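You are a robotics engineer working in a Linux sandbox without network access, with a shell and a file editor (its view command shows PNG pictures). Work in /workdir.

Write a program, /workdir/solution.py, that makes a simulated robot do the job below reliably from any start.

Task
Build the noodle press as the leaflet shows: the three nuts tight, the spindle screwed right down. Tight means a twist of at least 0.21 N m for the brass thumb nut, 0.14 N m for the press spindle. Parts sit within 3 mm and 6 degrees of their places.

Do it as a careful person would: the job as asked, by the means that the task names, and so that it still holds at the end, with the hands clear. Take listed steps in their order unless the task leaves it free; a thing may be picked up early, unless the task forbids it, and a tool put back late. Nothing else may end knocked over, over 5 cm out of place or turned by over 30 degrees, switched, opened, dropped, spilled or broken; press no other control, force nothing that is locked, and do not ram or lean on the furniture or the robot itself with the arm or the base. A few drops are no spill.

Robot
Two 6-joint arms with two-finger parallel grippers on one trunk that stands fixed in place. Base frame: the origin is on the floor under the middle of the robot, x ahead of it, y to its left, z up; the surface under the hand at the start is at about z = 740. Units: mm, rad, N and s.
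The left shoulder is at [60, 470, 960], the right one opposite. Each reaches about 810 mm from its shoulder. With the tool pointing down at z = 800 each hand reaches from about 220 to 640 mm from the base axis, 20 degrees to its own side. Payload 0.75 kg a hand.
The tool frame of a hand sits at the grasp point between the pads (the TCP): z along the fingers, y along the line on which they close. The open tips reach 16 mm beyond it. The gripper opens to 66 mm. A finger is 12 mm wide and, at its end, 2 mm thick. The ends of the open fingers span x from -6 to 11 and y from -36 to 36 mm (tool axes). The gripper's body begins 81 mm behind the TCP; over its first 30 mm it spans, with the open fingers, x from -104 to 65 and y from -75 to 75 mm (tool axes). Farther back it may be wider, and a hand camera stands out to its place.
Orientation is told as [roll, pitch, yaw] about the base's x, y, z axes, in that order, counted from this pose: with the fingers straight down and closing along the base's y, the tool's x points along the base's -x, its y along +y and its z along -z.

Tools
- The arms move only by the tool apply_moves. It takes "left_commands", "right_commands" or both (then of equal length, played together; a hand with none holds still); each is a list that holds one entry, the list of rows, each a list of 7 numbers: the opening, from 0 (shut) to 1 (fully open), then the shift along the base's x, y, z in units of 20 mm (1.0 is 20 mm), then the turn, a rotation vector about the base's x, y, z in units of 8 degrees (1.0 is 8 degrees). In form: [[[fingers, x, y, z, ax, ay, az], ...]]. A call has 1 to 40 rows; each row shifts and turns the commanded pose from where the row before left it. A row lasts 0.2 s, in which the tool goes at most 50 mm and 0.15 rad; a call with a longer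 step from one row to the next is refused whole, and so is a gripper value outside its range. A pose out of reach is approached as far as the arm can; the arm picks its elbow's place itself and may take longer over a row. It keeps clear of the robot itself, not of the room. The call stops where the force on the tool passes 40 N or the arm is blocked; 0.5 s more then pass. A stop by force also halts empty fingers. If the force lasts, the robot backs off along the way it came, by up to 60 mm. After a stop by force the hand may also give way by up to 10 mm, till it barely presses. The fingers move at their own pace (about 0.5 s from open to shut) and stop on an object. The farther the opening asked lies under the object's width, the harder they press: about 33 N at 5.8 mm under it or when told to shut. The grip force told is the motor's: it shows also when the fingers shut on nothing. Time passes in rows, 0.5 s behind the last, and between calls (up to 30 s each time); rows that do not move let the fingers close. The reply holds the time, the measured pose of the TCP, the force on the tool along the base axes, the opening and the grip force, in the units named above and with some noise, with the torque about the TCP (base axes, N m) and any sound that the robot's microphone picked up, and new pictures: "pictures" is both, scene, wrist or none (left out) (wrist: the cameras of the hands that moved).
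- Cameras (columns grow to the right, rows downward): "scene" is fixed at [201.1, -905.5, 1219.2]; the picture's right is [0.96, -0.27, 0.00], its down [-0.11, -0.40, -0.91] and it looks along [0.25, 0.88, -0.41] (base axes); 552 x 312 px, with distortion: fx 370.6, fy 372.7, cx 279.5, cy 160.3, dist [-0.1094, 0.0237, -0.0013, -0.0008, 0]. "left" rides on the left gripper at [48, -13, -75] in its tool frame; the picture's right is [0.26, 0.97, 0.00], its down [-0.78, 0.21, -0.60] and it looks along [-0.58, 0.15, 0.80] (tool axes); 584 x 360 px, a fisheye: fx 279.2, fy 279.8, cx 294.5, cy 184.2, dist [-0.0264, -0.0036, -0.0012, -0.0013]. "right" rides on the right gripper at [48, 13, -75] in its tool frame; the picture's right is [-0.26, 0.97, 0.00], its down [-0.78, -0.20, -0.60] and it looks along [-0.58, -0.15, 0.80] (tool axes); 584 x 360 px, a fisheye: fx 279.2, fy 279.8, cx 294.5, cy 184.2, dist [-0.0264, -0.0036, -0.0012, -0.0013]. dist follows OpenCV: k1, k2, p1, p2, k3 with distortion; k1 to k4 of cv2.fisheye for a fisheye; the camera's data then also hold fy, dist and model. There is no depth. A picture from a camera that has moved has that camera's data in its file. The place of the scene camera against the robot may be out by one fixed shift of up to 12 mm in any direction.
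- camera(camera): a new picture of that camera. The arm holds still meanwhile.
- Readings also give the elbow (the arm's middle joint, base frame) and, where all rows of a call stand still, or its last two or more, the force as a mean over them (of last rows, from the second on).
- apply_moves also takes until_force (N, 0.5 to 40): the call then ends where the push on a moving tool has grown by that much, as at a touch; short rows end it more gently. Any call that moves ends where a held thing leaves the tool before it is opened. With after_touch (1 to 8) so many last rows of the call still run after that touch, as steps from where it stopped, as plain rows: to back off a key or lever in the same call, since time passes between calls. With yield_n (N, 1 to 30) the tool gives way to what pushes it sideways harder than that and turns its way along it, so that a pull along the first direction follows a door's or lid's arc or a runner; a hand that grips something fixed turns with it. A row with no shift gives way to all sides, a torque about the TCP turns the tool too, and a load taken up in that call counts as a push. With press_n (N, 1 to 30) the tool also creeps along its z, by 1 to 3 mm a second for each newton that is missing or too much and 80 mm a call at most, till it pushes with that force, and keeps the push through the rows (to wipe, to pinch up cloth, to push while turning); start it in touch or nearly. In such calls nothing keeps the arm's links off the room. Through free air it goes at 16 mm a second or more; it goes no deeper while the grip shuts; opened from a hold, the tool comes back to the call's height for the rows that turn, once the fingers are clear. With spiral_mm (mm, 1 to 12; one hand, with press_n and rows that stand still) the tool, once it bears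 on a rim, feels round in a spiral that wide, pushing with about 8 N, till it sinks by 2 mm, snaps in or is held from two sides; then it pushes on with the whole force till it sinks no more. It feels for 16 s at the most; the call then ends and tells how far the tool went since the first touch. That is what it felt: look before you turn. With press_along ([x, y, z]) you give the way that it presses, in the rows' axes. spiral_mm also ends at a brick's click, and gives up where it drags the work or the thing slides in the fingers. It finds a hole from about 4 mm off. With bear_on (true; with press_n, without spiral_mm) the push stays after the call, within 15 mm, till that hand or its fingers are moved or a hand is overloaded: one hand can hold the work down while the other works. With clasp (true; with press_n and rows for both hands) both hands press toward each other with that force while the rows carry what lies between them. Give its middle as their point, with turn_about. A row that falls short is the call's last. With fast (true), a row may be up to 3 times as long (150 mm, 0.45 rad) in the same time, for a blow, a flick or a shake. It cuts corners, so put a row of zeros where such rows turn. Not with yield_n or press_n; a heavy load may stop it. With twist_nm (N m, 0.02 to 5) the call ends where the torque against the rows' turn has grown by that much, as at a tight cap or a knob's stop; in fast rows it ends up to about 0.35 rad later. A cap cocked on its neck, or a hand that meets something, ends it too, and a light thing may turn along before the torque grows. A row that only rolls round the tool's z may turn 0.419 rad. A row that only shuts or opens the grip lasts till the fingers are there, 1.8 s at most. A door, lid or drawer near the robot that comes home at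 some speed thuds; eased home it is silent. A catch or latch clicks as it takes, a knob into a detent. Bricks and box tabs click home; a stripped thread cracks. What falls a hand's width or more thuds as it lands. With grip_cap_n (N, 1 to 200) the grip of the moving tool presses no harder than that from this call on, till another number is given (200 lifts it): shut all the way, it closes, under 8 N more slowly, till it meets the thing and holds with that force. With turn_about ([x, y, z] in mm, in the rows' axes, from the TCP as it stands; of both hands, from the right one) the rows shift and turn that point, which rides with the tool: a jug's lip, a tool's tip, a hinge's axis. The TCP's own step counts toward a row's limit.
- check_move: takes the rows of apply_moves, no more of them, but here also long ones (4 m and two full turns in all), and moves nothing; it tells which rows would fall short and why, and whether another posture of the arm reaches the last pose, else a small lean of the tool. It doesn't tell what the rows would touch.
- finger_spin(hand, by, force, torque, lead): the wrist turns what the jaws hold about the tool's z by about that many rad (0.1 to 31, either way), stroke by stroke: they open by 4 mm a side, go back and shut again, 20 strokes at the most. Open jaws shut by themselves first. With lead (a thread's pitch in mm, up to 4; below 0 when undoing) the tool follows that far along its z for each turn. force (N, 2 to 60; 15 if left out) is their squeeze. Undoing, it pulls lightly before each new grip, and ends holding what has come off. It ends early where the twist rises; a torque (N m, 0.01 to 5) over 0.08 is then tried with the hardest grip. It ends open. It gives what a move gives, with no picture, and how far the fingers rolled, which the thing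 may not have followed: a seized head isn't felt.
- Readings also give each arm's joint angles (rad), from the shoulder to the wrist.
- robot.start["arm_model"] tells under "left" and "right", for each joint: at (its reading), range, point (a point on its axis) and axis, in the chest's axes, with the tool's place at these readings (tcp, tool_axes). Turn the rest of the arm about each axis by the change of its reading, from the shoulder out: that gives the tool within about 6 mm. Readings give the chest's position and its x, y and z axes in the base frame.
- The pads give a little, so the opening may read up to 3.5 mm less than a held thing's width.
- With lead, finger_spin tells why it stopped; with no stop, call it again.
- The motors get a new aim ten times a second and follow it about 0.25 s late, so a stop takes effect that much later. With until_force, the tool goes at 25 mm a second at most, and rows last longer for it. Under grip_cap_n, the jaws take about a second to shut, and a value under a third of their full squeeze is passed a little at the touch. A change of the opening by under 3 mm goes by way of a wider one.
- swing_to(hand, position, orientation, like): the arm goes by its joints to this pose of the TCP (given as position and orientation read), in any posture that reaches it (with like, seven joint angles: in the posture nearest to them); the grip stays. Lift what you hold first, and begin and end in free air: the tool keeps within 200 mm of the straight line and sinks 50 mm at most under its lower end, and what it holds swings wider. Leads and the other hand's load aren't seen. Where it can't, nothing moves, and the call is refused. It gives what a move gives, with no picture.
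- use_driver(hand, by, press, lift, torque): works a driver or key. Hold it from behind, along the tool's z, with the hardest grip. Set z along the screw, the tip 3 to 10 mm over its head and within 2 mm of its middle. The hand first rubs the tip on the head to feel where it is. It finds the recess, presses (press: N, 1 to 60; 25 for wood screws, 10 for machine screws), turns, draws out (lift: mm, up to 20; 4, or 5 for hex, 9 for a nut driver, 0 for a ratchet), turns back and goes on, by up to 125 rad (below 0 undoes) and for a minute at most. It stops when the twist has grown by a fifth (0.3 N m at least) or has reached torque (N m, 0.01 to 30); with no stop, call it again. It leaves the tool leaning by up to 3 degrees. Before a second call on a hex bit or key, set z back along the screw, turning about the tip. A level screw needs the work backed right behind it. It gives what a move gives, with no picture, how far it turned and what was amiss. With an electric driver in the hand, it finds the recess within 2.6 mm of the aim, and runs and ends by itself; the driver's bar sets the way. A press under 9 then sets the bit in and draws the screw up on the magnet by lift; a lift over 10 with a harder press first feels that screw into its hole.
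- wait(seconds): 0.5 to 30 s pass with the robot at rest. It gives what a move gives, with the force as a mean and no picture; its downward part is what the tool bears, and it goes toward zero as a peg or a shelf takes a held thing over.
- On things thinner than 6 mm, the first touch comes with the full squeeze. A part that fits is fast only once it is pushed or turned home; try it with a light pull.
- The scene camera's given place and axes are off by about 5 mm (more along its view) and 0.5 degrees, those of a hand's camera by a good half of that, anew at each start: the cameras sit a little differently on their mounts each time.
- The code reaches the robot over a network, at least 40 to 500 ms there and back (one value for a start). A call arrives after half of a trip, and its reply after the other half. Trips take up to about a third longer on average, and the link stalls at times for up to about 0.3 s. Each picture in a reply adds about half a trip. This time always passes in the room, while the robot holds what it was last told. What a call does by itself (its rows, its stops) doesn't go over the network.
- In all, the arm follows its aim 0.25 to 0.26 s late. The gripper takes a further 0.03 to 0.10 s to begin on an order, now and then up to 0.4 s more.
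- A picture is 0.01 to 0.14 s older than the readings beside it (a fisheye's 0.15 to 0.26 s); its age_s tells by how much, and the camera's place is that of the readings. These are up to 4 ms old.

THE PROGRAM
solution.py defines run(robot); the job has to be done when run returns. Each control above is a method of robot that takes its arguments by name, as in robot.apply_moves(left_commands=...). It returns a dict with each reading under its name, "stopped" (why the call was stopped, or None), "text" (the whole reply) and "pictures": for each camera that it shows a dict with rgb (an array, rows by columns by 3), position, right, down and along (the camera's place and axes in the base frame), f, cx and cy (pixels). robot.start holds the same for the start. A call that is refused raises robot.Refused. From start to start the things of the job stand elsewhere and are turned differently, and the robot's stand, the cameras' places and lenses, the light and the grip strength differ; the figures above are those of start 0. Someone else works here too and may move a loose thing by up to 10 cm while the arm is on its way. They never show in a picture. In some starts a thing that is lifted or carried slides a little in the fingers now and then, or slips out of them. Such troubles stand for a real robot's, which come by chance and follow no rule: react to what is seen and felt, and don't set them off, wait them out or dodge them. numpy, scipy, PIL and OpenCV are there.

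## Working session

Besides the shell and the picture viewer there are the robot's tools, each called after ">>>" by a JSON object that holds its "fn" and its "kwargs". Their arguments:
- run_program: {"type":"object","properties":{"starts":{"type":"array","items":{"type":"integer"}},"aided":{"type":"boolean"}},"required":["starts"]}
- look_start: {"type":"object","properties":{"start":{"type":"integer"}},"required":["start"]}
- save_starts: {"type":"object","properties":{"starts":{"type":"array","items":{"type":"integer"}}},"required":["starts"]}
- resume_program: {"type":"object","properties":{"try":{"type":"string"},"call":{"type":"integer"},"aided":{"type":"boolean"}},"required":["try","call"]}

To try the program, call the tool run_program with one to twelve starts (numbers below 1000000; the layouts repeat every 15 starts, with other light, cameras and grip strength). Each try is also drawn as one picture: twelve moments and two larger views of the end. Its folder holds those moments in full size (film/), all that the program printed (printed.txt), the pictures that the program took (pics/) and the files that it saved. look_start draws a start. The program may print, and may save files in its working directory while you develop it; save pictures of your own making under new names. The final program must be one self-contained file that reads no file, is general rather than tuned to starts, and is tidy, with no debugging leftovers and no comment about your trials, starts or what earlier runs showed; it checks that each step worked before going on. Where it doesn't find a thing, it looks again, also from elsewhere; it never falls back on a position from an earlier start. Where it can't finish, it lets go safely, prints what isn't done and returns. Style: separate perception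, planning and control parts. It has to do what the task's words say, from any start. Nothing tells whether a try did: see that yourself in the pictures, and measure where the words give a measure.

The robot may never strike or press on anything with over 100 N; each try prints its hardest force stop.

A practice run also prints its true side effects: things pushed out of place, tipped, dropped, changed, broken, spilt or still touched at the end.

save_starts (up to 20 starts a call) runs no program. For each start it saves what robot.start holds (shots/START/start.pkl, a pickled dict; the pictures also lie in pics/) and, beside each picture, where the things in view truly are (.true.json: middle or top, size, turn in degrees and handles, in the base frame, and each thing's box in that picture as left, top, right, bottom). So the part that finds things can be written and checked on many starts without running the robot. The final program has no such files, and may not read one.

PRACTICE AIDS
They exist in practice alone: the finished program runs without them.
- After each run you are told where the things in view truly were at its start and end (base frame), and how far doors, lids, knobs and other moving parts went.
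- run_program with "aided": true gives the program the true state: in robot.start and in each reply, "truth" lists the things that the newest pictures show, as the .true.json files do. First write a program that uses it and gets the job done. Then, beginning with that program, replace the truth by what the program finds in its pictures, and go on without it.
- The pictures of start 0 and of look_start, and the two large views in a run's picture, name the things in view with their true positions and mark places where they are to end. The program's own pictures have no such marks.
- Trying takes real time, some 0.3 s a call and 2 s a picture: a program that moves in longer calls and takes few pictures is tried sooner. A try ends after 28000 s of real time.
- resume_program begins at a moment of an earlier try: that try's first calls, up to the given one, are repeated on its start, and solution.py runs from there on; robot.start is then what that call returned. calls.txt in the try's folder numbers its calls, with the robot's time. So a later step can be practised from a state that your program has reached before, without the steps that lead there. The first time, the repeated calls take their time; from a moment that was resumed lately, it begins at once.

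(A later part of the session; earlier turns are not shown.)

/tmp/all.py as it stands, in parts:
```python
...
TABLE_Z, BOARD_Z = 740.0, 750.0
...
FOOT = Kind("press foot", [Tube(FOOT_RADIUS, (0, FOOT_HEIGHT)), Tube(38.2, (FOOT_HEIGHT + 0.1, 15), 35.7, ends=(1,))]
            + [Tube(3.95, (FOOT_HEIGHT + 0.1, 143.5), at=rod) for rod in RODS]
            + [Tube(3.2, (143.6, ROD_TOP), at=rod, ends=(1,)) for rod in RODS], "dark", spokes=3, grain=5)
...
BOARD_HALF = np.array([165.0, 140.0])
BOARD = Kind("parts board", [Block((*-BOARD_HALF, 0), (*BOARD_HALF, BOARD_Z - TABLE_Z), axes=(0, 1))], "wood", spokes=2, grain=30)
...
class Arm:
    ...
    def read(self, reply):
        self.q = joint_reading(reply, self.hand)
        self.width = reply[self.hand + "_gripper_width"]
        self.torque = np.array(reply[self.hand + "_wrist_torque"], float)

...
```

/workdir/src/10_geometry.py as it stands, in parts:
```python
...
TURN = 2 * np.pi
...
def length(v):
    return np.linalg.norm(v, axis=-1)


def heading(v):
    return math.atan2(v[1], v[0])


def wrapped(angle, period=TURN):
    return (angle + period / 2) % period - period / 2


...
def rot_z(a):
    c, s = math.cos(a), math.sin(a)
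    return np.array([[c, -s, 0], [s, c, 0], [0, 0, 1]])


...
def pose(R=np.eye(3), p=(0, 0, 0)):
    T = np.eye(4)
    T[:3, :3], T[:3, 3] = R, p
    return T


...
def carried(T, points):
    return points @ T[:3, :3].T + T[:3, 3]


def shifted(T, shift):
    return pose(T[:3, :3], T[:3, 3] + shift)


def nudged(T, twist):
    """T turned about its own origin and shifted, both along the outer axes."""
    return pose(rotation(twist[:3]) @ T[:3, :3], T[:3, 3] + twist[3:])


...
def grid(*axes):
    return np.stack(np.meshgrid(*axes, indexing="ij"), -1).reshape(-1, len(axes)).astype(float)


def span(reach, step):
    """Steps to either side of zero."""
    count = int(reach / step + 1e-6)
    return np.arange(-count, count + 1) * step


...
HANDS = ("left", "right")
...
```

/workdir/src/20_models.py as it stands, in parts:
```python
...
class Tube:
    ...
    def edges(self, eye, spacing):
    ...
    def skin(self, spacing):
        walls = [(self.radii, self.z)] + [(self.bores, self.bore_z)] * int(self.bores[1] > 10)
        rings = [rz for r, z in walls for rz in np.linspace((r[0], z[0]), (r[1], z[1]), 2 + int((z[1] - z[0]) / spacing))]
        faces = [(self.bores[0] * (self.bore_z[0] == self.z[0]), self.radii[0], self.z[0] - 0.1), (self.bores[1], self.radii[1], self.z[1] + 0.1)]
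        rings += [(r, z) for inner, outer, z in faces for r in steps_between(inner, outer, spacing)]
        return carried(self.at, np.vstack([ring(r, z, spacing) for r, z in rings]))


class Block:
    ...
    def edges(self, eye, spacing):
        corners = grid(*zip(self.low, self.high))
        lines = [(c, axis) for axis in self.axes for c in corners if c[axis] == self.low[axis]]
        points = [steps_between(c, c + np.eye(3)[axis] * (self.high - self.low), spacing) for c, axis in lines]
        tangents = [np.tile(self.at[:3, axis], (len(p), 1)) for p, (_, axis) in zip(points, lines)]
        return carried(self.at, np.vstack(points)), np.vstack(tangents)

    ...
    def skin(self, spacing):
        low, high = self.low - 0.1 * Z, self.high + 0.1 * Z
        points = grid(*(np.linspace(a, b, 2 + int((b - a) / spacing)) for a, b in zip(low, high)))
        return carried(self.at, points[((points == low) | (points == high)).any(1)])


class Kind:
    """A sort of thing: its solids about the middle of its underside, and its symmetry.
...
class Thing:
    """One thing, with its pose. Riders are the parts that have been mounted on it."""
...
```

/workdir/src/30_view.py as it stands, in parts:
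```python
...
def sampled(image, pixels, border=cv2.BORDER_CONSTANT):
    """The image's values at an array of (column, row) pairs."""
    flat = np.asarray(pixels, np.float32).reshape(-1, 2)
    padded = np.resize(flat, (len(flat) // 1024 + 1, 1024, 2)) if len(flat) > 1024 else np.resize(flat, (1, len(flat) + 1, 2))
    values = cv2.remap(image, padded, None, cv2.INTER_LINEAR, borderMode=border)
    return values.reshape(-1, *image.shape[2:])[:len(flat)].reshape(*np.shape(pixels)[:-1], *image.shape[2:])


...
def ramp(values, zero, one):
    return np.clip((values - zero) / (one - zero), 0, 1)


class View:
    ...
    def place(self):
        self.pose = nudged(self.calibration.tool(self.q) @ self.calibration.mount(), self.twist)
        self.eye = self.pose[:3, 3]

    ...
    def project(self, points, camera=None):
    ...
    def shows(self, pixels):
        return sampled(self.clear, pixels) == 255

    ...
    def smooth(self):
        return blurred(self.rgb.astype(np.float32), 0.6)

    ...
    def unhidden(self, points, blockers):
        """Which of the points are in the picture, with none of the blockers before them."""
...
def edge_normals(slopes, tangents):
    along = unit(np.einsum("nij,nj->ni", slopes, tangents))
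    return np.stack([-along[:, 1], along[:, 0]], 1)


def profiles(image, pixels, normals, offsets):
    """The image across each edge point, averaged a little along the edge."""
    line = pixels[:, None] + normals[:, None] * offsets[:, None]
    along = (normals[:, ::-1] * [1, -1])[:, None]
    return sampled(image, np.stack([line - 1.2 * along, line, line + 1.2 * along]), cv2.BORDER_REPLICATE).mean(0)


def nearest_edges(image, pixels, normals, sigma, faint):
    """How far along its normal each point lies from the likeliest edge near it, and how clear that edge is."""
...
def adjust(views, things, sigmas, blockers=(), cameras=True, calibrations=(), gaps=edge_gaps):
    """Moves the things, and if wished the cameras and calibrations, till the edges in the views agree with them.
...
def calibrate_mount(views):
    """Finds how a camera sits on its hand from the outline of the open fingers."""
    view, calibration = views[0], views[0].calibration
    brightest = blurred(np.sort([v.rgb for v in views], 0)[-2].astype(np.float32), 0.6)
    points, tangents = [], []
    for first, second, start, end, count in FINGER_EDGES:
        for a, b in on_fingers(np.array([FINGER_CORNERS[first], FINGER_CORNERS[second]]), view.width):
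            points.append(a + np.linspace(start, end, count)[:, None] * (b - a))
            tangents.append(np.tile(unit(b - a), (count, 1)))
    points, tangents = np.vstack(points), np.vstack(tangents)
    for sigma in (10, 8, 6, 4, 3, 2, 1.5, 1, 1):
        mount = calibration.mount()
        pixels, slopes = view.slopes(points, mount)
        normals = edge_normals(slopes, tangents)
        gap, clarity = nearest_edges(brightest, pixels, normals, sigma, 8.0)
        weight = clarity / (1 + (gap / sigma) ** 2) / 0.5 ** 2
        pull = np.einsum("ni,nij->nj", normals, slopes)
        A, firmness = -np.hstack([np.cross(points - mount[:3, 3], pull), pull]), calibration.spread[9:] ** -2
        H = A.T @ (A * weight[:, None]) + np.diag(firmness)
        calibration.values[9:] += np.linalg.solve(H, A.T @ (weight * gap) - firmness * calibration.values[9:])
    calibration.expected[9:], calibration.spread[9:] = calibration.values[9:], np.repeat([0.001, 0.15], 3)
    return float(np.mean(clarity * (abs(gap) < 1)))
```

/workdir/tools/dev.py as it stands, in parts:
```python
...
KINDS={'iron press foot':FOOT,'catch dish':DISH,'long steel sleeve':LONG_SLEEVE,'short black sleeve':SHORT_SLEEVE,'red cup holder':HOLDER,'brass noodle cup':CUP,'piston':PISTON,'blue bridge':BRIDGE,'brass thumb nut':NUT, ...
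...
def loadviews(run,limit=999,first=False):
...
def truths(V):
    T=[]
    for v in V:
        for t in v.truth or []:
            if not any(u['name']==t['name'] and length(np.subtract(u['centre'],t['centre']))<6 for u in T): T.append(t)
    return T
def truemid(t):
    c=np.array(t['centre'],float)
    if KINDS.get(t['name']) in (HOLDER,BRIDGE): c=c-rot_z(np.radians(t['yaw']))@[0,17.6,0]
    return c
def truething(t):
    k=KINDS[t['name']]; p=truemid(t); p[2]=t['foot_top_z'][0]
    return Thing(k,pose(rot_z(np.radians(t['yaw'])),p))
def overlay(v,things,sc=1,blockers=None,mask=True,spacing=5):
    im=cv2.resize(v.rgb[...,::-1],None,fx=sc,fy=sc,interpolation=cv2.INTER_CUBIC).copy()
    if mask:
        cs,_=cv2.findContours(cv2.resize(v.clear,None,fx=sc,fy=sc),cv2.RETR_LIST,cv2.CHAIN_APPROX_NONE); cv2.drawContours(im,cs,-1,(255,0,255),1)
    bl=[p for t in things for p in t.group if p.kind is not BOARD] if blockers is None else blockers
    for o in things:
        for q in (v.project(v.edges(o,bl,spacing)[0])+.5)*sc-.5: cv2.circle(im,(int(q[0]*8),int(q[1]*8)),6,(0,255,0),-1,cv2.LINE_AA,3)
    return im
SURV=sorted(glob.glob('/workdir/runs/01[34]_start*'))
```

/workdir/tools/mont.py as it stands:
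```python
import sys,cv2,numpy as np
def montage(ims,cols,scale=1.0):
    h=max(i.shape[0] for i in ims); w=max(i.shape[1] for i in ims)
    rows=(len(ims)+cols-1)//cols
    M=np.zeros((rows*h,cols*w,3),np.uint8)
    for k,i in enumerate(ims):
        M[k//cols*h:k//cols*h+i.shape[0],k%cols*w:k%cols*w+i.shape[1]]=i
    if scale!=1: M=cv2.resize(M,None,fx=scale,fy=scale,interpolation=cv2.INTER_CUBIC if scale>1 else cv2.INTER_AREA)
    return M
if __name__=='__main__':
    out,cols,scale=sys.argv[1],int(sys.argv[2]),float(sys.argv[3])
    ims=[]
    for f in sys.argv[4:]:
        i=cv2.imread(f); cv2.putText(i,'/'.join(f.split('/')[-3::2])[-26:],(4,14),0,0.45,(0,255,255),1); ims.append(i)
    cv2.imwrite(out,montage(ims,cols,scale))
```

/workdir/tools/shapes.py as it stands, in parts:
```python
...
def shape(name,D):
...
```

```bash
cd /workdir; python3 - <<'E'
s=open('src/30_view.py').read()
a=s.index("    for sigma in (10, 8, 6, 4, 3, 2, 1.5, 1, 1):")
s=s[:a]+'''    fits, firmness = [], calibration.spread[9:] ** -2
    for shift in [np.zeros(3), *grid(*[(-3.5, 3.5)] * 3)]:
        twist = np.r_[0, 0, 0, shift]
        for sigma in (10, 8, 6, 4, 3, 2, 1.5, 1, 1):
            mount = nudged(calibration.told_mount, twist)
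            pixels, slopes = view.slopes(points, mount)
            normals = edge_normals(slopes, tangents)
            gap, clarity = nearest_edges(brightest, pixels, normals, sigma, 8.0)
            weight = clarity / (1 + (gap / sigma) ** 2) / 0.5 ** 2
            pull = np.einsum("ni,nij->nj", normals, slopes)
            A = -np.hstack([np.cross(points - mount[:3, 3], pull), pull])
            twist = twist + np.linalg.solve(A.T @ (A * weight[:, None]) + np.diag(firmness), A.T @ (weight * gap) - firmness * twist)
        fits.append((np.mean(clarity * np.exp(-gap ** 2)), twist))
    quality, twist = max(fits, key=lambda fit: fit[0])
    calibration.values[9:] = calibration.expected[9:] = twist
    calibration.spread[9:] = np.repeat([0.001, 0.15], 3)
    return quality
'''
open('src/30_view.py','w').write(s)
E
cat > src/32_ground.py <<'E'


# ======================================================================================
# Perception: the foot and the boards, which also calibrate the arms
# ======================================================================================

WORK_LOW, WORK_HIGH = np.array([170.0, -700.0]), np.array([760.0, 580.0])
DISC = Kind("foot's disc", FOOT.solids[:1], "dark", grain=30)


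class Plan:
    """A grid over the table, on which the views can be laid over each other."""

    def __init__(self, cell, low=WORK_LOW, high=WORK_HIGH):
        axes = [np.arange(a, b, cell) for a, b in zip(low, high)]
        self.cell, self.xy = cell, grid(*axes).reshape(len(axes[0]), len(axes[1]), 2)

    def at(self, z):
        return np.dstack([self.xy, np.full(self.xy.shape[:2], z)])

    def mosaic(self, views, images, z):
        """The mean of one image for each view at height z; near views count more."""
        points, total, weights = self.at(z), 0.0, 0.0
        for view, image in zip(views, images):
            pixels = view.project(points)
            weight = view.shows(pixels) * np.minimum(1, 350 / length(points - view.eye)) ** 3
            total, weights = total + sampled(image, pixels) * weight, weights + weight
        return (total / (weights + 0.3)).astype(np.float32)

    def peak(self, values):
        return self.xy.reshape(-1, 2)[np.argmax(values)]


def warmth(view):
    return np.log((view.smooth[..., 0] + 6) / (view.smooth[..., 2] + 6))


def dark_map(view):
    return ramp(view.smooth.max(2) / view.white, 0.75, 0.45)


def wood_map(view, table_warmth):
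    return ramp(warmth(view) - table_warmth, 0.08, 0.45) * ramp(view.smooth[..., 1] / view.white, 0.3, 0.45)


def table_warmth(views):
    """The ratio of red to blue in the bare table, as one camera renders it."""
    values = []
    for view in views:
        pixels = view.project(Plan(12).at(TABLE_Z))
        lit = view.shows(pixels) & (abs(sampled(view.smooth[..., 1], pixels) / view.white - 0.85) < 0.25)
        values.append(sampled(warmth(view), pixels)[lit])
    return float(np.percentile(np.concatenate(values), 30))


def outline_gaps(maps):
    """A measure for `adjust` that seeks the step into a region, which carries from far off."""

    def gaps(view, thing, pixels, normals, sigma):
        outwards = np.sign(((pixels - view.project(thing.middle)) * normals).sum(1))
        width = int(4 + sigma / 2)
        offsets = span(2.5 * sigma + width, 1.0)
        values = np.cumsum(profiles(maps[view, thing.kind], pixels, normals * outwards[:, None], offsets), 1)
        shown = np.cumsum(~view.shows(pixels[:, None] + (normals * outwards[:, None])[:, None] * offsets[:, None]), 1)
        step = (2 * values[:, width:-width] - values[:, :-2 * width] - values[:, 2 * width:]) / width
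        step *= shown[:, 2 * width:] == shown[:, :-2 * width]
        best = (step * np.exp(-0.5 * (offsets[width:-width] / (1.5 * sigma)) ** 2)).argmax(1)
        return (offsets[width:-width][best] + 0.5) * outwards, ramp(step[np.arange(len(best)), best], 0.15, 0.5) * 0.3

    return gaps


def find_ground(views):
    """Finds the foot and the two boards, and calibrates the arms on them."""
    calibrations = list({view.calibration: None for view in views})
    maps = {}
    for calibration in calibrations:
        own = [view for view in views if view.calibration is calibration]
        calibration.table_warmth = table_warmth(own)
        for view in own:
            maps[view, DISC], maps[view, BOARD] = dark_map(view), wood_map(view, calibration.table_warmth)
    plan = Plan(5)
    dark, wood = (plan.mosaic(views, [maps[view, kind] for view in views], BOARD_Z) for kind in (DISC, BOARD))
    radius = length(grid(span(140, 5), span(140, 5))).reshape(57, 57)
    template = (radius < 80) / (radius < 80).sum() - (radius > 110) * (radius < 140) / ((radius > 110) * (radius < 140)).sum()
    centre = plan.peak(cv2.filter2D(dark, -1, template) * (plan.xy[..., 0] > 280) * (abs(plan.xy[..., 1]) < 400))
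    loose = np.array([1e-4, 1e-4, 0.15, 40, 40, 0.05])
    disc = Thing(DISC, pose(p=(*centre, TABLE_Z)), loose)
    cover = cv2.boxFilter(wood, -1, tuple((BOARD_HALF[::-1] * 2 / plan.cell).astype(int).tolist()), borderType=cv2.BORDER_CONSTANT)
    boards = [Thing(BOARD, pose(p=(*plan.peak(cover * (side * (plan.xy[..., 1] - centre[1]) > 150)), TABLE_Z)), loose) for side in (1, -1)]
    adjust(views, [disc, *boards], (20, 20, 16, 12, 10, 8, 6, 5, 4, 3, 2), calibrations=calibrations, gaps=outline_gaps(maps))
    return disc, boards
E
cat > /tmp/t.py <<'E'
exec(open('/workdir/tools/dev.py').read())
for run in SURV:
    V,C=loadviews(run); t=time.time()
    q=[calibrate_mount([v for v in V if v.calibration.hand==h]) for h in HANDS]
    for v in V: v.place()
    disc,boards=find_ground(V); T=truths(V)
    f=[t for t in T if 'foot' in t['name']][0]
    print(run[-2:],np.round(q,2),disc.T[:2,3]-f['centre'][:2],[(b.T[:2,3].round(1),round(np.degrees(heading(b.T[:,0])),1)) for b in boards],[(t['centre'][:2],t['yaw']) for t in T if 'board' in t['name']],round(time.time()-t,1))
    if run[-2:]=='31': cv2.imwrite('view/a.png',montage([overlay(v,[disc,*boards]) for v in V],4,.8))
E
python3 /tmp/t.py
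```

```text
30 [0.95 0.96] [4.18 6.08] [(array([455.3, 272.9]), np.float64(0.9)), (array([ 434.2, -259.8]), np.float64(0.6))] [([427.0, -266.0], -90.0), ([455.0, 267.0], -90.0)] 1.2
31 [0.95 0.93] [-0.17  3.04] [(array([457.4, 266.5]), np.float64(-2.9)), (array([ 451.4, -273.2]), np.float64(-1.8))] [([459.0, 263.0], -93.0)] 1.2
32 [0.94 0.95] [ 1.2  -0.48] [(array([405.5, 216.1]), np.float64(0.3)), (array([ 381.8, -323.4]), np.float64(0.5))] [] 1.5
33 [0.95 0.96] [1.22 5.47] [(array([453. , 272.7]), np.float64(0.8)), (array([ 459.5, -261.2]), np.float64(0.7))] [] 1.4
34 [0.92 0.95] [-1.73  0.09] [(array([458.4, 273.9]), np.float64(3.1)), (array([ 439. , -268.3]), np.float64(4.5))] [([442.0, -268.0], -85.0)] 1.4
35 [0.9  0.96] [-3.55 -0.66] [(array([451.4,  65.7]), np.float64(-0.2)), (array([ 434.6, -474.6]), np.float64(1.3))] [] 1.3
36 [0.95 0.96] [1.24 3.69] [(array([403.9, 220.4]), np.float64(0.5)), (array([ 408.6, -314.2]), np.float64(0.6))] [] 1.3
37 [0.95 0.95] [-5.11 -3.88] [(array([501.3, 213.3]), np.float64(-0.4)), (array([ 498.7, -320.9]), np.float64(-0.2))] [] 1.4
38 [0.94 0.95] [-2.96 -0.35] [(array([402.6, 216.3]), np.float64(-0.1)), (array([ 401.6, -317.8]), np.float64(-0.1))] [] 1.3
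39 [0.95 0.97] [-0.73 -2.25] [(array([455. , 164.2]), np.float64(-0.1)), (array([ 447.3, -367.7]), np.float64(-2.6))] [] 1.4
40 [0.94 0.93] [1.68 1.2 ] [(array([456.2, 267.8]), np.float64(0.1)), (array([ 437.4, -273.7]), np.float64(2.1))] [([455.0, 267.0], -90.0), ([435.0, -275.0], -88.0)] 1.4
41 [0.94 0.94] [2.43 2.93] [(array([456.1, 169.4]), np.float64(0.3)), (array([ 453.6, -369.8]), np.float64(-2.9))] [] 1.0
42 [0.92 0.92] [-1.4  -1.01] [(array([452.9, 164.9]), np.float64(0.1)), (array([ 431. , -372.1]), np.float64(-0.3))] [] 1.4
43 [0.94 0.95] [4.98 2.72] [(array([459.2, 169. ]), np.float64(0.1)), (array([ 459.5, -364.7]), np.float64(0.0))] [] 1.4
44 [0.93 0.94] [ 0.71 -1.83] [(array([448.7, 169.9]), np.float64(0.1)), (array([ 455.1, -369.2]), np.float64(0.0))] [] 1.2
```

View /workdir/view/a.png

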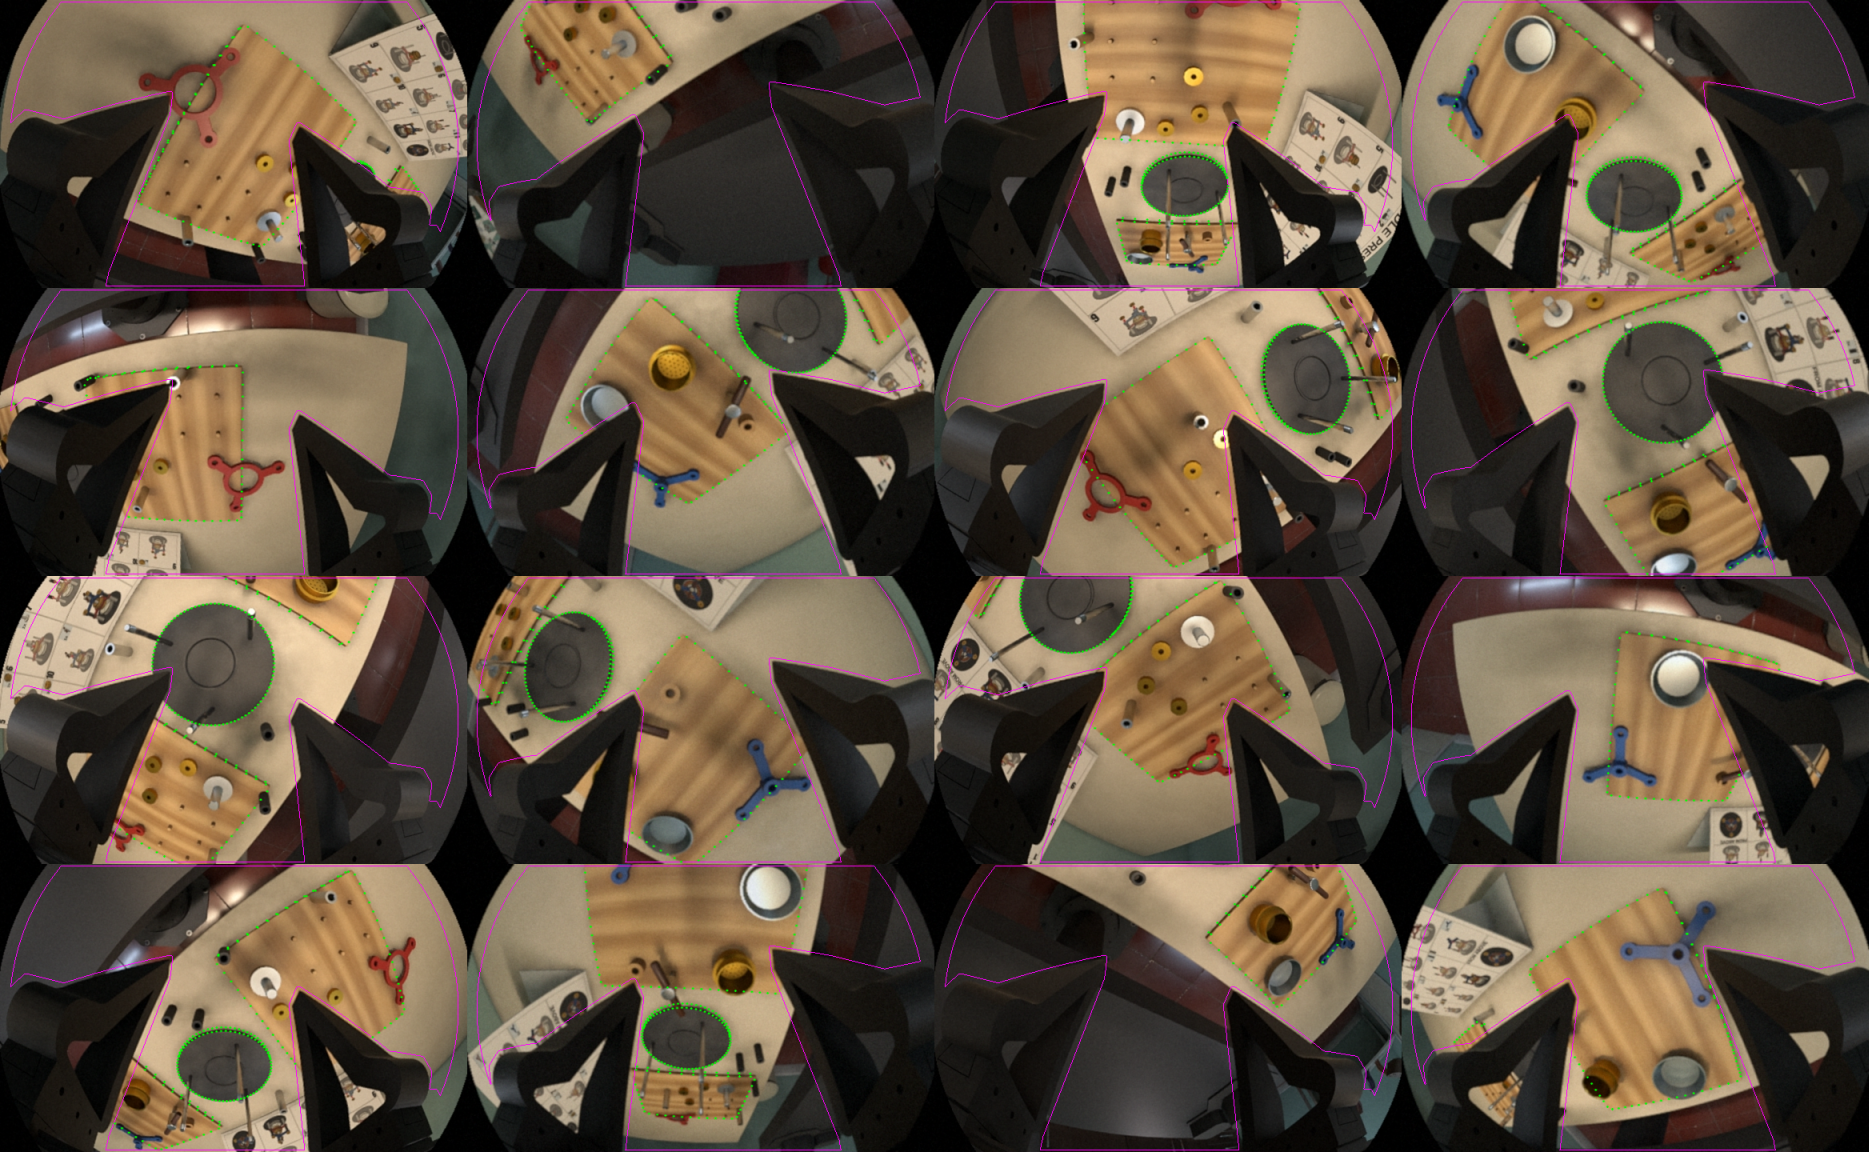

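```bash
cd /workdir; cat > src/31_sweep.py <<'E'


def sweep(views, thing, shifts, blockers=(), spacing=6.0):
    """How well the views' edges agree with the thing at each shift from its pose, from 0 to 1."""
    total, count = np.zeros(len(shifts)), 20
    for view in views:
        points, tangents = view.edges(thing, blockers, spacing)
        if len(points) > 3:
            pixels, slopes = view.slopes(points)
            nx, ny = edge_normals(slopes, tangents).T
            field = sampled(view.grain, pixels + (shifts @ slopes.reshape(-1, 3).T).reshape(len(shifts), -1, 2))
            total += field.reshape(len(shifts), -1) @ np.stack([nx * nx - ny * ny, 2 * nx * ny], 1).ravel()
            count += len(points)
    return total / count


def best_pose(views, kind, poses, shifts, blockers=(), spacing=6.0):
    """The score and pose that fit best among the poses, each tried at all shifts."""
    scores = np.array([sweep(views, Thing(kind, T), shifts, blockers, spacing) for T in poses])
    which, shift = np.unravel_index(scores.argmax(), scores.shape)
    return scores.max(), shifted(poses[which], shifts[shift])
E
python3 - <<'E'
s=open('/workdir/src/32_ground.py').read()
s=s.replace("    return disc, boards\n","""    poses = [disc.T @ pose(rot_z(a)) for a in np.radians(np.arange(0, 120, 2.0))]
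    foot = Thing(FOOT, best_pose(views, FOOT, poses, grid(span(1.5, 1.5), span(1.5, 1.5), [0]), spacing=14)[1], loose)
    adjust(views, [foot, *boards], (3, 2, 1.5, 1.2, 1, 1), calibrations=calibrations)
    return foot, boards
""")
open('/workdir/src/32_ground.py','w').write(s)
E
cat >> tools/dev.py <<'E'
def ground(run):
    V,C=loadviews(run,16)
    for h in HANDS: calibrate_mount([v for v in V if v.calibration.hand==h])
    for v in V: v.place()
    foot,boards=find_ground(V); return V,C,foot,boards
E
cat > /tmp/t.py <<'E'
exec(open('/workdir/tools/dev.py').read())
S={}; out={}
for run in SURV:
    t0=time.time(); V,C,foot,boards=ground(run); T=truths(V)
    f=[t for t in T if 'foot' in t['name']][0]; g=np.r_[foot.T[:2,3]-f['centre'][:2],0]
    th=[]; o=[]
    for t in T:
        if t['name'] in KINDS and t['tilt']==0 and t is not f:
            a=truething(t); s,P=best_pose(V,a.kind,[shifted(a.T,g)],grid(span(8,1),span(8,1),[0])); a=Thing(a.kind,P); a.t=t; th.append(a)
    m=adjust(V,[foot,*boards,*th],(1.5,1.2,1,1),blockers=[foot,*th],calibrations=list(C.values()))
    E=np.array([a.T[:2,3]-truemid(a.t)[:2] for a in th]); 
    print(run[-2:],round(time.time()-t0,1),'yaw',round(np.degrees(wrapped(heading(foot.T[:,0])-np.radians(f['yaw']),TURN/3)),1),E.mean(0),E.std(0),'tw',np.std([v.twist for v in V],0)*[1e3,1e3,1e3,1,1,1],' '.join('%s%.2f'%(a.kind.name.split()[-1][:3] if 'sleeve' not in a.kind.name else a.kind.name[0].upper(),sweep(V,a,np.zeros((1,3)),[foot,*th])[0]) for a in [foot]+th))
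    for v in V:
        for a in th+[foot]:
            P=a.skin[::3]; P=P[v.unhidden(P,[foot,*th])]
            if len(P) and length(a.middle-v.eye)<450: S.setdefault(a.kind.name,[]).append(np.c_[sampled(v.smooth,v.project(P))/v.white,np.full(len(P),v.calibration.table_warmth)])
        for nm,P in (('wood',np.vstack([carried(b.T,np.c_[np.random.uniform(-1,1,(300,2))*(BOARD_HALF-5),np.full(300,10.1)]) for b in boards])),('table',np.c_[np.random.uniform([260,-600],[600,480],(900,2)),np.full(900,740)])):
            P=P[v.unhidden(P,[foot,*th,*boards])]; P=P[length(P-v.eye)<450]
            if len(P): S.setdefault(nm,[]).append(np.c_[sampled(v.smooth,v.project(P))/v.white,np.full(len(P),v.calibration.table_warmth)])
    if run[-2:]=='32': cv2.imwrite('view/a.png',montage([overlay(V[i],[foot,*boards,*th],2,mask=False)[:480,100:1068] for i in (0,2,7,8,9,15)],2))
ims=[]
for k,a in S.items():
    a=np.vstack(a); e=.03; w=np.log((a[:,0]+e)/(a[:,2]+e))-a[:,3]; g=np.log((a[:,1]+e)/np.sqrt((a[:,0]+e)*(a[:,2]+e))); l=np.log(a[:,:3].max(1)+e)
    H1=np.histogram2d(-g,w,(120,160),[[-.8,.8],[-1.6,2]])[0]; H2=np.histogram2d(-l,w,(120,160),[[-.8,3],[-1.6,2]])[0]
    im=np.vstack([np.sqrt(H/H.max()) for H in (H1,H2)]); im=cv2.applyColorMap((im*255).astype(np.uint8),cv2.COLORMAP_INFERNO); im=cv2.resize(im,None,fx=2,fy=2,interpolation=0)
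    for x in (0,.5,1): im[::4,int((x+1.6)/3.6*320)]=150
    im[120,::4]=150; im[240+int(.8/3.8*240),::4]=150; im[240+int(1.8/3.8*240),::4]=150; im[:,0]=255
    cv2.putText(im,k,(4,14),0,.5,(255,255,255)); ims.append(im)
cv2.imwrite('view/b.png',montage(ims,6))
E
python3 /tmp/t.py
```

```text
30 5.1 yaw 0.6 [3.78 8.19] [3.93 1.92] tw [1.37 2.   0.57 0.67 0.86 0.48] foo0.69 dis0.81 L0.56 S0.70 L0.61 S0.73 S0.59 hol0.73 bri0.75 nut0.68 nut0.69 nut0.72 spi0.55
31 4.7 yaw 0.3 [0.59 3.74] [1.38 1.36] tw [1.42 1.58 1.35 0.55 0.86 0.59] foo0.67 dis0.84 L0.60 S0.73 L0.60 S0.67 L0.64 S0.75 cup0.72 pis0.66 bri0.72 nut0.68 nut0.70 nut0.70 spi0.57
32 5.1 yaw 0.4 [ 1.06 -0.11] [1.56 1.73] tw [1.18 1.68 1.   0.76 0.9  0.62] foo0.70 dis0.76 L0.66 S0.67 L0.68 S0.73 L0.60 S0.70 hol0.74 cup0.68 pis0.60 bri0.73 nut0.63 nut0.72 nut0.72 spi0.59
33 4.7 yaw 0.5 [0.11 6.9 ] [3.67 1.77] tw [2.73 1.81 1.52 0.89 0.8  0.97] foo0.68 dis0.75 L0.51 S0.72 L0.53 S0.71 L0.56 S0.67 hol0.73 cup0.73 pis0.52 bri0.73 nut0.71 nut0.64 nut0.72 spi0.48
34 3.9 yaw -0.5 [0.93 1.75] [1.82 2.23] tw [2.41 2.89 0.93 0.86 0.61 1.05] foo0.65 L0.61 S0.68 S0.67 L0.48 S0.68 hol0.68 cup0.69 pis0.66 bri0.72 nut0.63 nut0.68 spi0.50
35 4.0 yaw 0.3 [-1.92 -0.22] [0.63 1.72] tw [2.61 1.42 1.21 0.77 0.92 0.57] foo0.69 dis0.67 L0.71 S0.71 S0.77 L0.65 S0.67 hol0.73 cup0.72 pis0.66 bri0.69 nut0.64 nut0.72 nut0.72 spi0.55
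36 4.4 yaw 0.8 [2.75 4.43] [3.07 1.49] tw [2.   1.96 0.77 0.61 0.67 0.6 ] foo0.65 dis0.76 L0.62 S0.71 L0.55 S0.68 L0.60 S0.70 hol0.72 cup0.69 pis0.58 bri0.69 nut0.67 nut0.72 nut0.68 spi0.58
37 4.1 yaw -0.5 [-2.34 -4.06] [1.88 1.52] tw [1.7  1.68 1.21 0.74 0.74 0.48] foo0.70 dis0.81 L0.65 S0.75 L0.63 L0.61 S0.64 hol0.73 cup0.73 bri0.74 nut0.66 nut0.63 nut0.66 spi0.61
38 3.6 yaw -0.1 [-2.65 -0.62] [1.13 1.68] tw [1.35 1.65 1.09 0.84 0.89 0.77] foo0.68 dis0.78 L0.64 S0.72 L0.60 L0.64 hol0.72 cup0.71 bri0.72 nut0.72 nut0.68 nut0.69 spi0.61
39 5.0 yaw -0.2 [ 1.42 -2.48] [1.   1.35] tw [1.28 0.91 0.87 0.56 0.66 0.37] foo0.72 dis0.79 L0.67 L0.67 S0.73 L0.69 S0.72 hol0.75 cup0.73 pis0.66 bri0.72 nut0.68 nut0.72 nut0.71 spi0.53
40 5.2 yaw 0.1 [2.89 1.95] [0.83 1.88] tw [0.77 1.35 0.72 0.94 0.98 0.55] foo0.66 dis0.81 L0.61 S0.58 L0.63 S0.70 L0.65 S0.74 hol0.71 cup0.68 pis0.49 bri0.73 nut0.62 nut0.70 spi0.56 nut0.65
41 5.5 yaw 0.4 [3.47 2.52] [1.78 1.27] tw [0.92 1.41 0.88 0.67 0.61 0.57] foo0.72 dis0.74 L0.62 S0.74 L0.68 S0.72 L0.58 S0.72 hol0.73 cup0.73 pis0.64 bri0.69 nut0.65 nut0.70 nut0.72 spi0.54
42 5.3 yaw 0.5 [-0.66 -1.43] [0.89 1.49] tw [1.42 1.5  0.73 0.79 0.63 0.55] foo0.63 dis0.68 L0.64 L0.65 S0.71 L0.66 S0.71 hol0.71 cup0.69 pis0.62 bri0.74 nut0.64 nut0.64 nut0.67 spi0.48
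43 5.7 yaw -0.3 [6.05 2.86] [0.61 1.  ] tw [1.89 1.4  1.11 0.53 0.71 0.44] foo0.72 L0.66 S0.68 L0.62 S0.74 L0.63 S0.71 hol0.75 cup0.76 pis0.70 nut0.73 nut0.74 nut0.71 spi0.57
44 6.1 yaw 0.3 [ 2.12 -1.06] [0.61 1.25] tw [1.66 1.33 0.9  0.71 0.71 0.42] foo0.71 dis0.78 L0.61 S0.66 L0.67 S0.70 L0.62 S0.76 hol0.73 cup0.73 pis0.67 bri0.71 nut0.64 nut0.69 nut0.73 spi0.65
```

View /workdir/view/a.png

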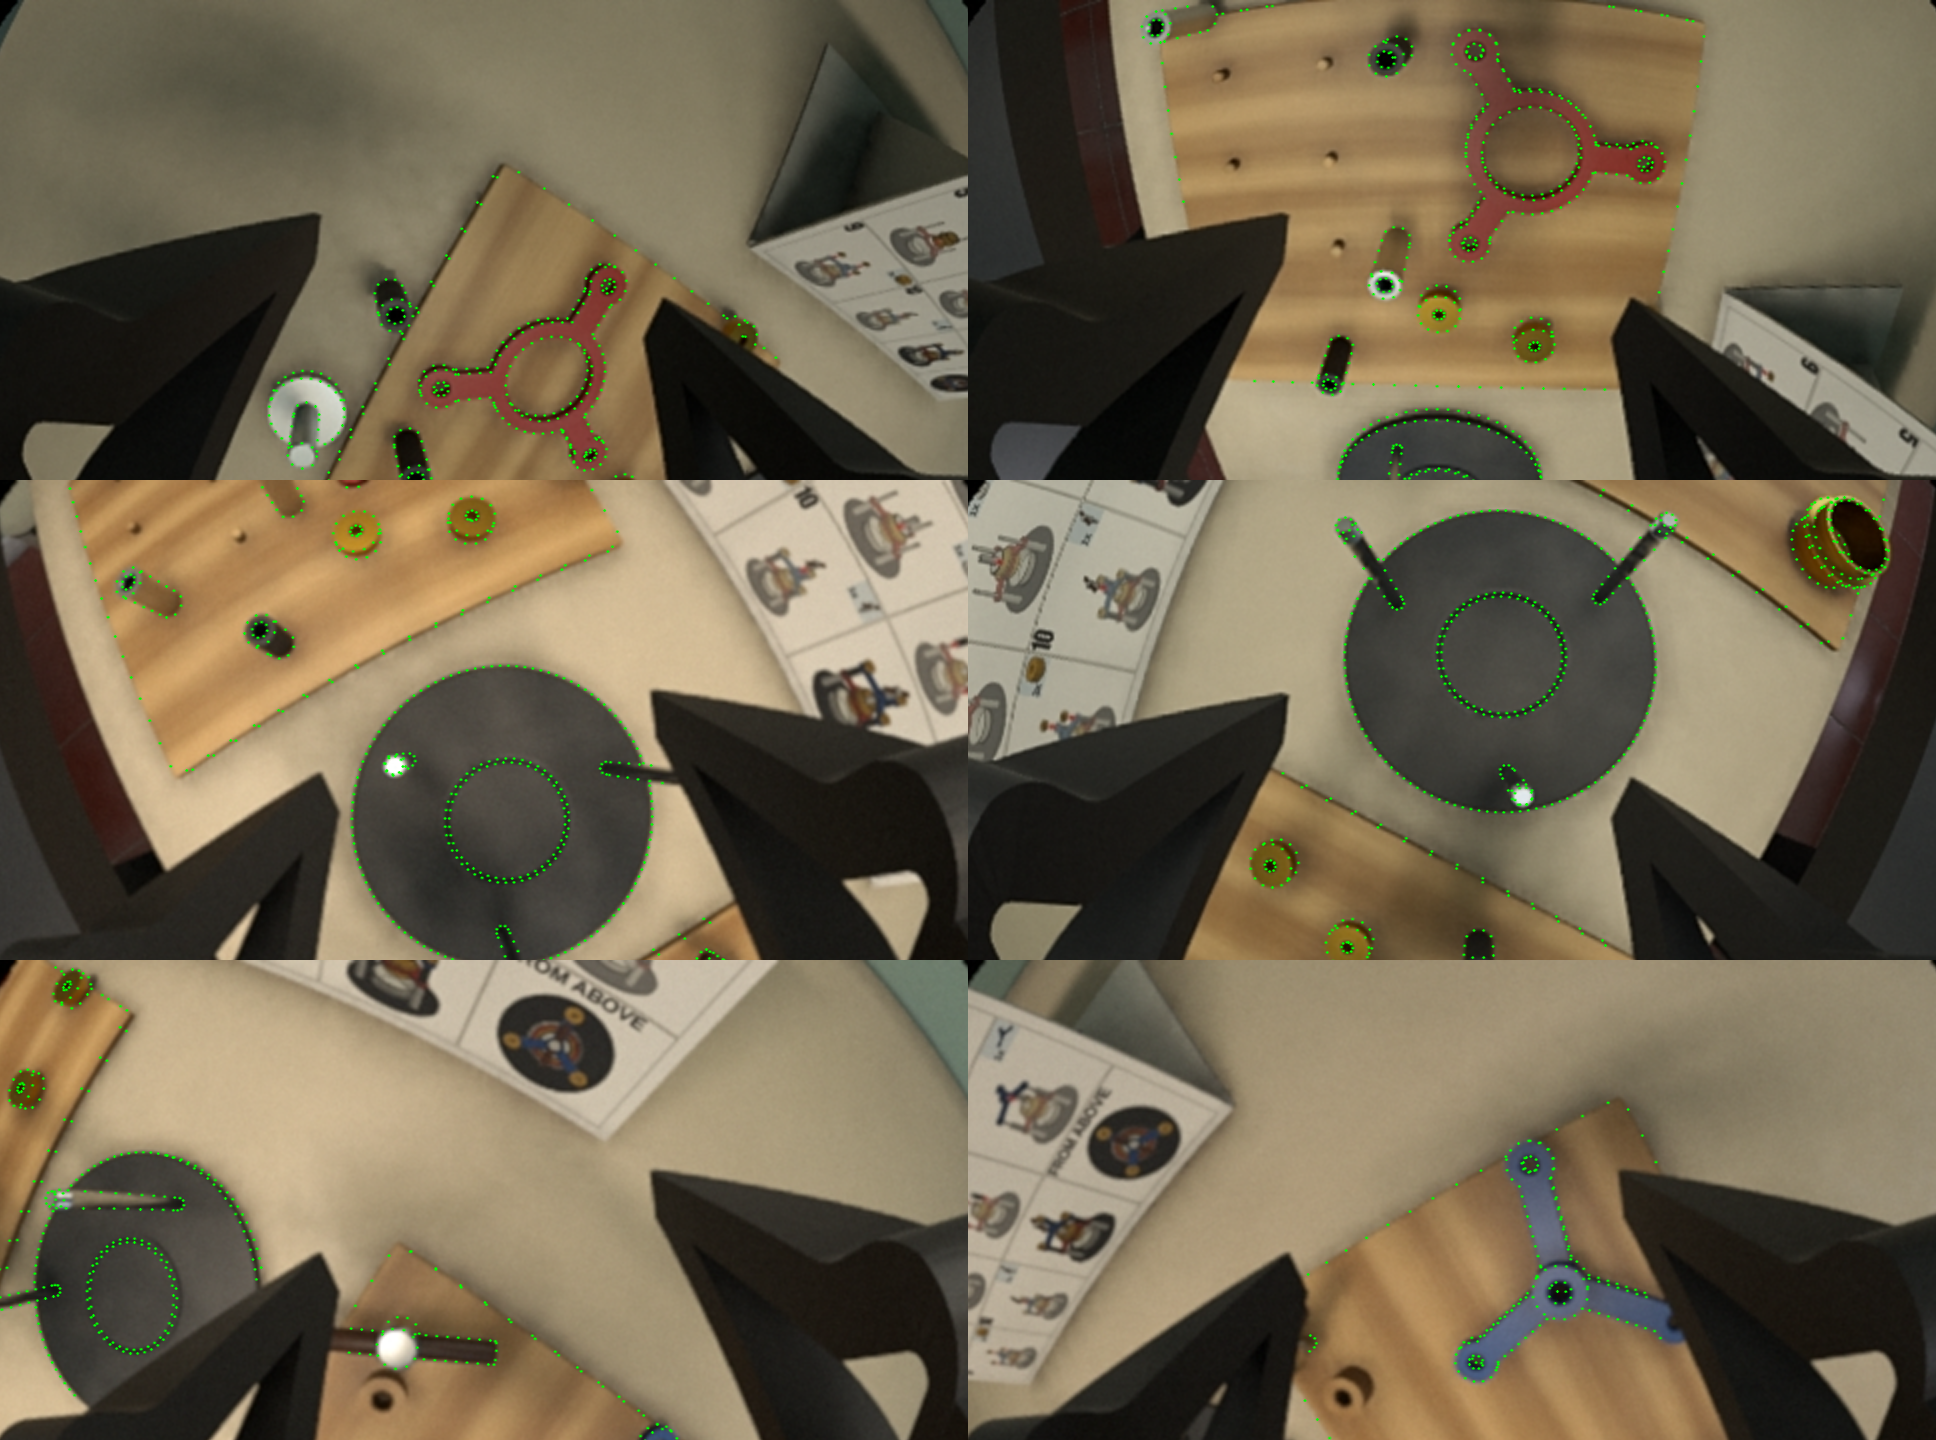

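View /workdir/view/b.png

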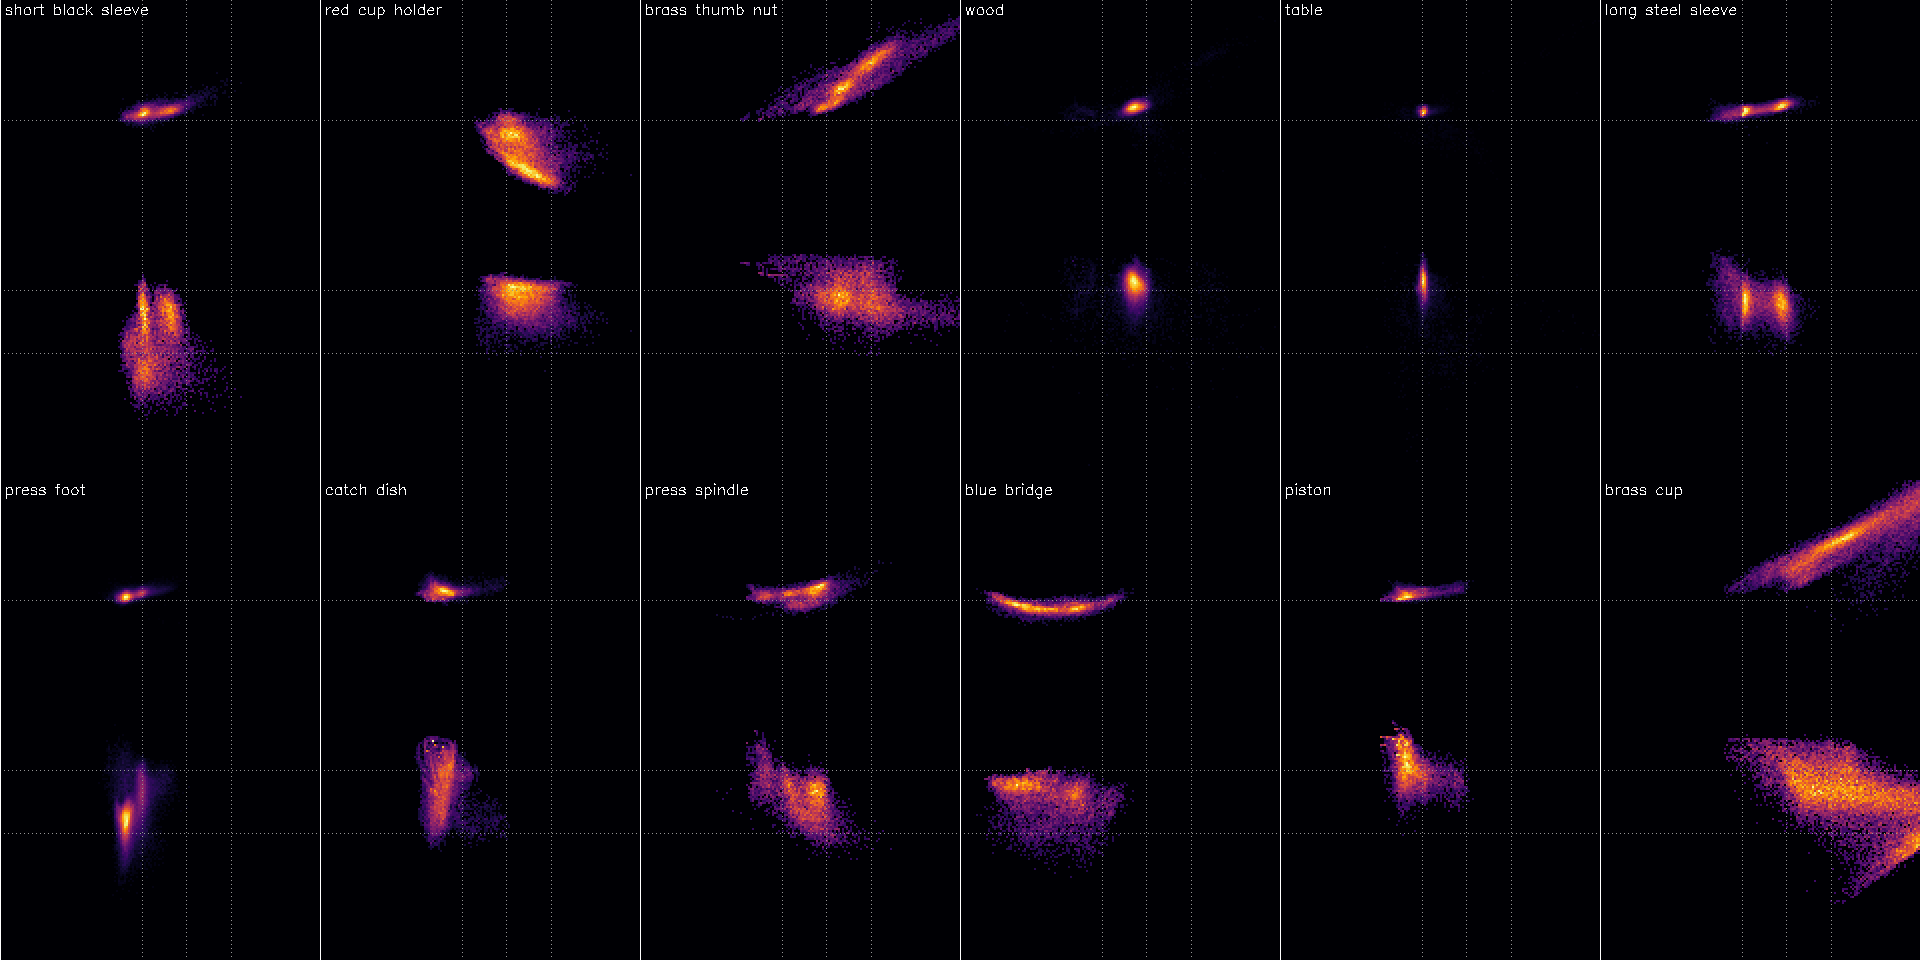

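```bash
cd /workdir; cat > /tmp/t.py <<'E'
exec(open('/workdir/tools/dev.py').read())
def mos(V,P):
    tot=0;W=0
    for v in V:
        u=v.project(P); w=(v.shows(u)*np.minimum(1,300/length(P-v.eye))**4)[...,None]; tot=tot+sampled(v.smooth,u)/v.white*170*w; W=W+w
    return tot/(W+1e-3)
A=[[],[]]; Ls=[]; G={}
for run in SURV:
    V,C,foot,boards=ground(run); G[run]=(foot.T,[b.T for b in boards])
    g=grid(np.arange(180,-180,-1.),np.arange(150,-150,-1.),[0]).reshape(360,300,3)
    for i,b in enumerate(boards): A[i].append([mos(V,carried(b.T,g+[0,0,z])) for z in (10,22,32)])
    g=grid(np.arange(760,500,-1.),np.arange(300,-450,-1.),[741]).reshape(260,750,3)
    m=np.clip(mos(V,g),0,255).astype(np.uint8)[...,::-1].copy(); cv2.putText(m,run[-2:],(5,250),0,.7,(0,0,255),2)
    for x in (600,650,700): m[760-x,::6]=(0,255,0)
    for y in (200,100,0,-100,-200,-300): m[::6,300-y]=(0,255,0)
    Ls.append(m)
cv2.imwrite('view/a.png',montage([np.clip(np.median([a[k] for a in A[i]],0),0,255).astype(np.uint8)[...,::-1] for i in (0,1) for k in range(3)],6))
cv2.imwrite('view/b.png',montage(Ls,3,0.8))
E
python3 /tmp/t.py
```

```text
(no output)
```

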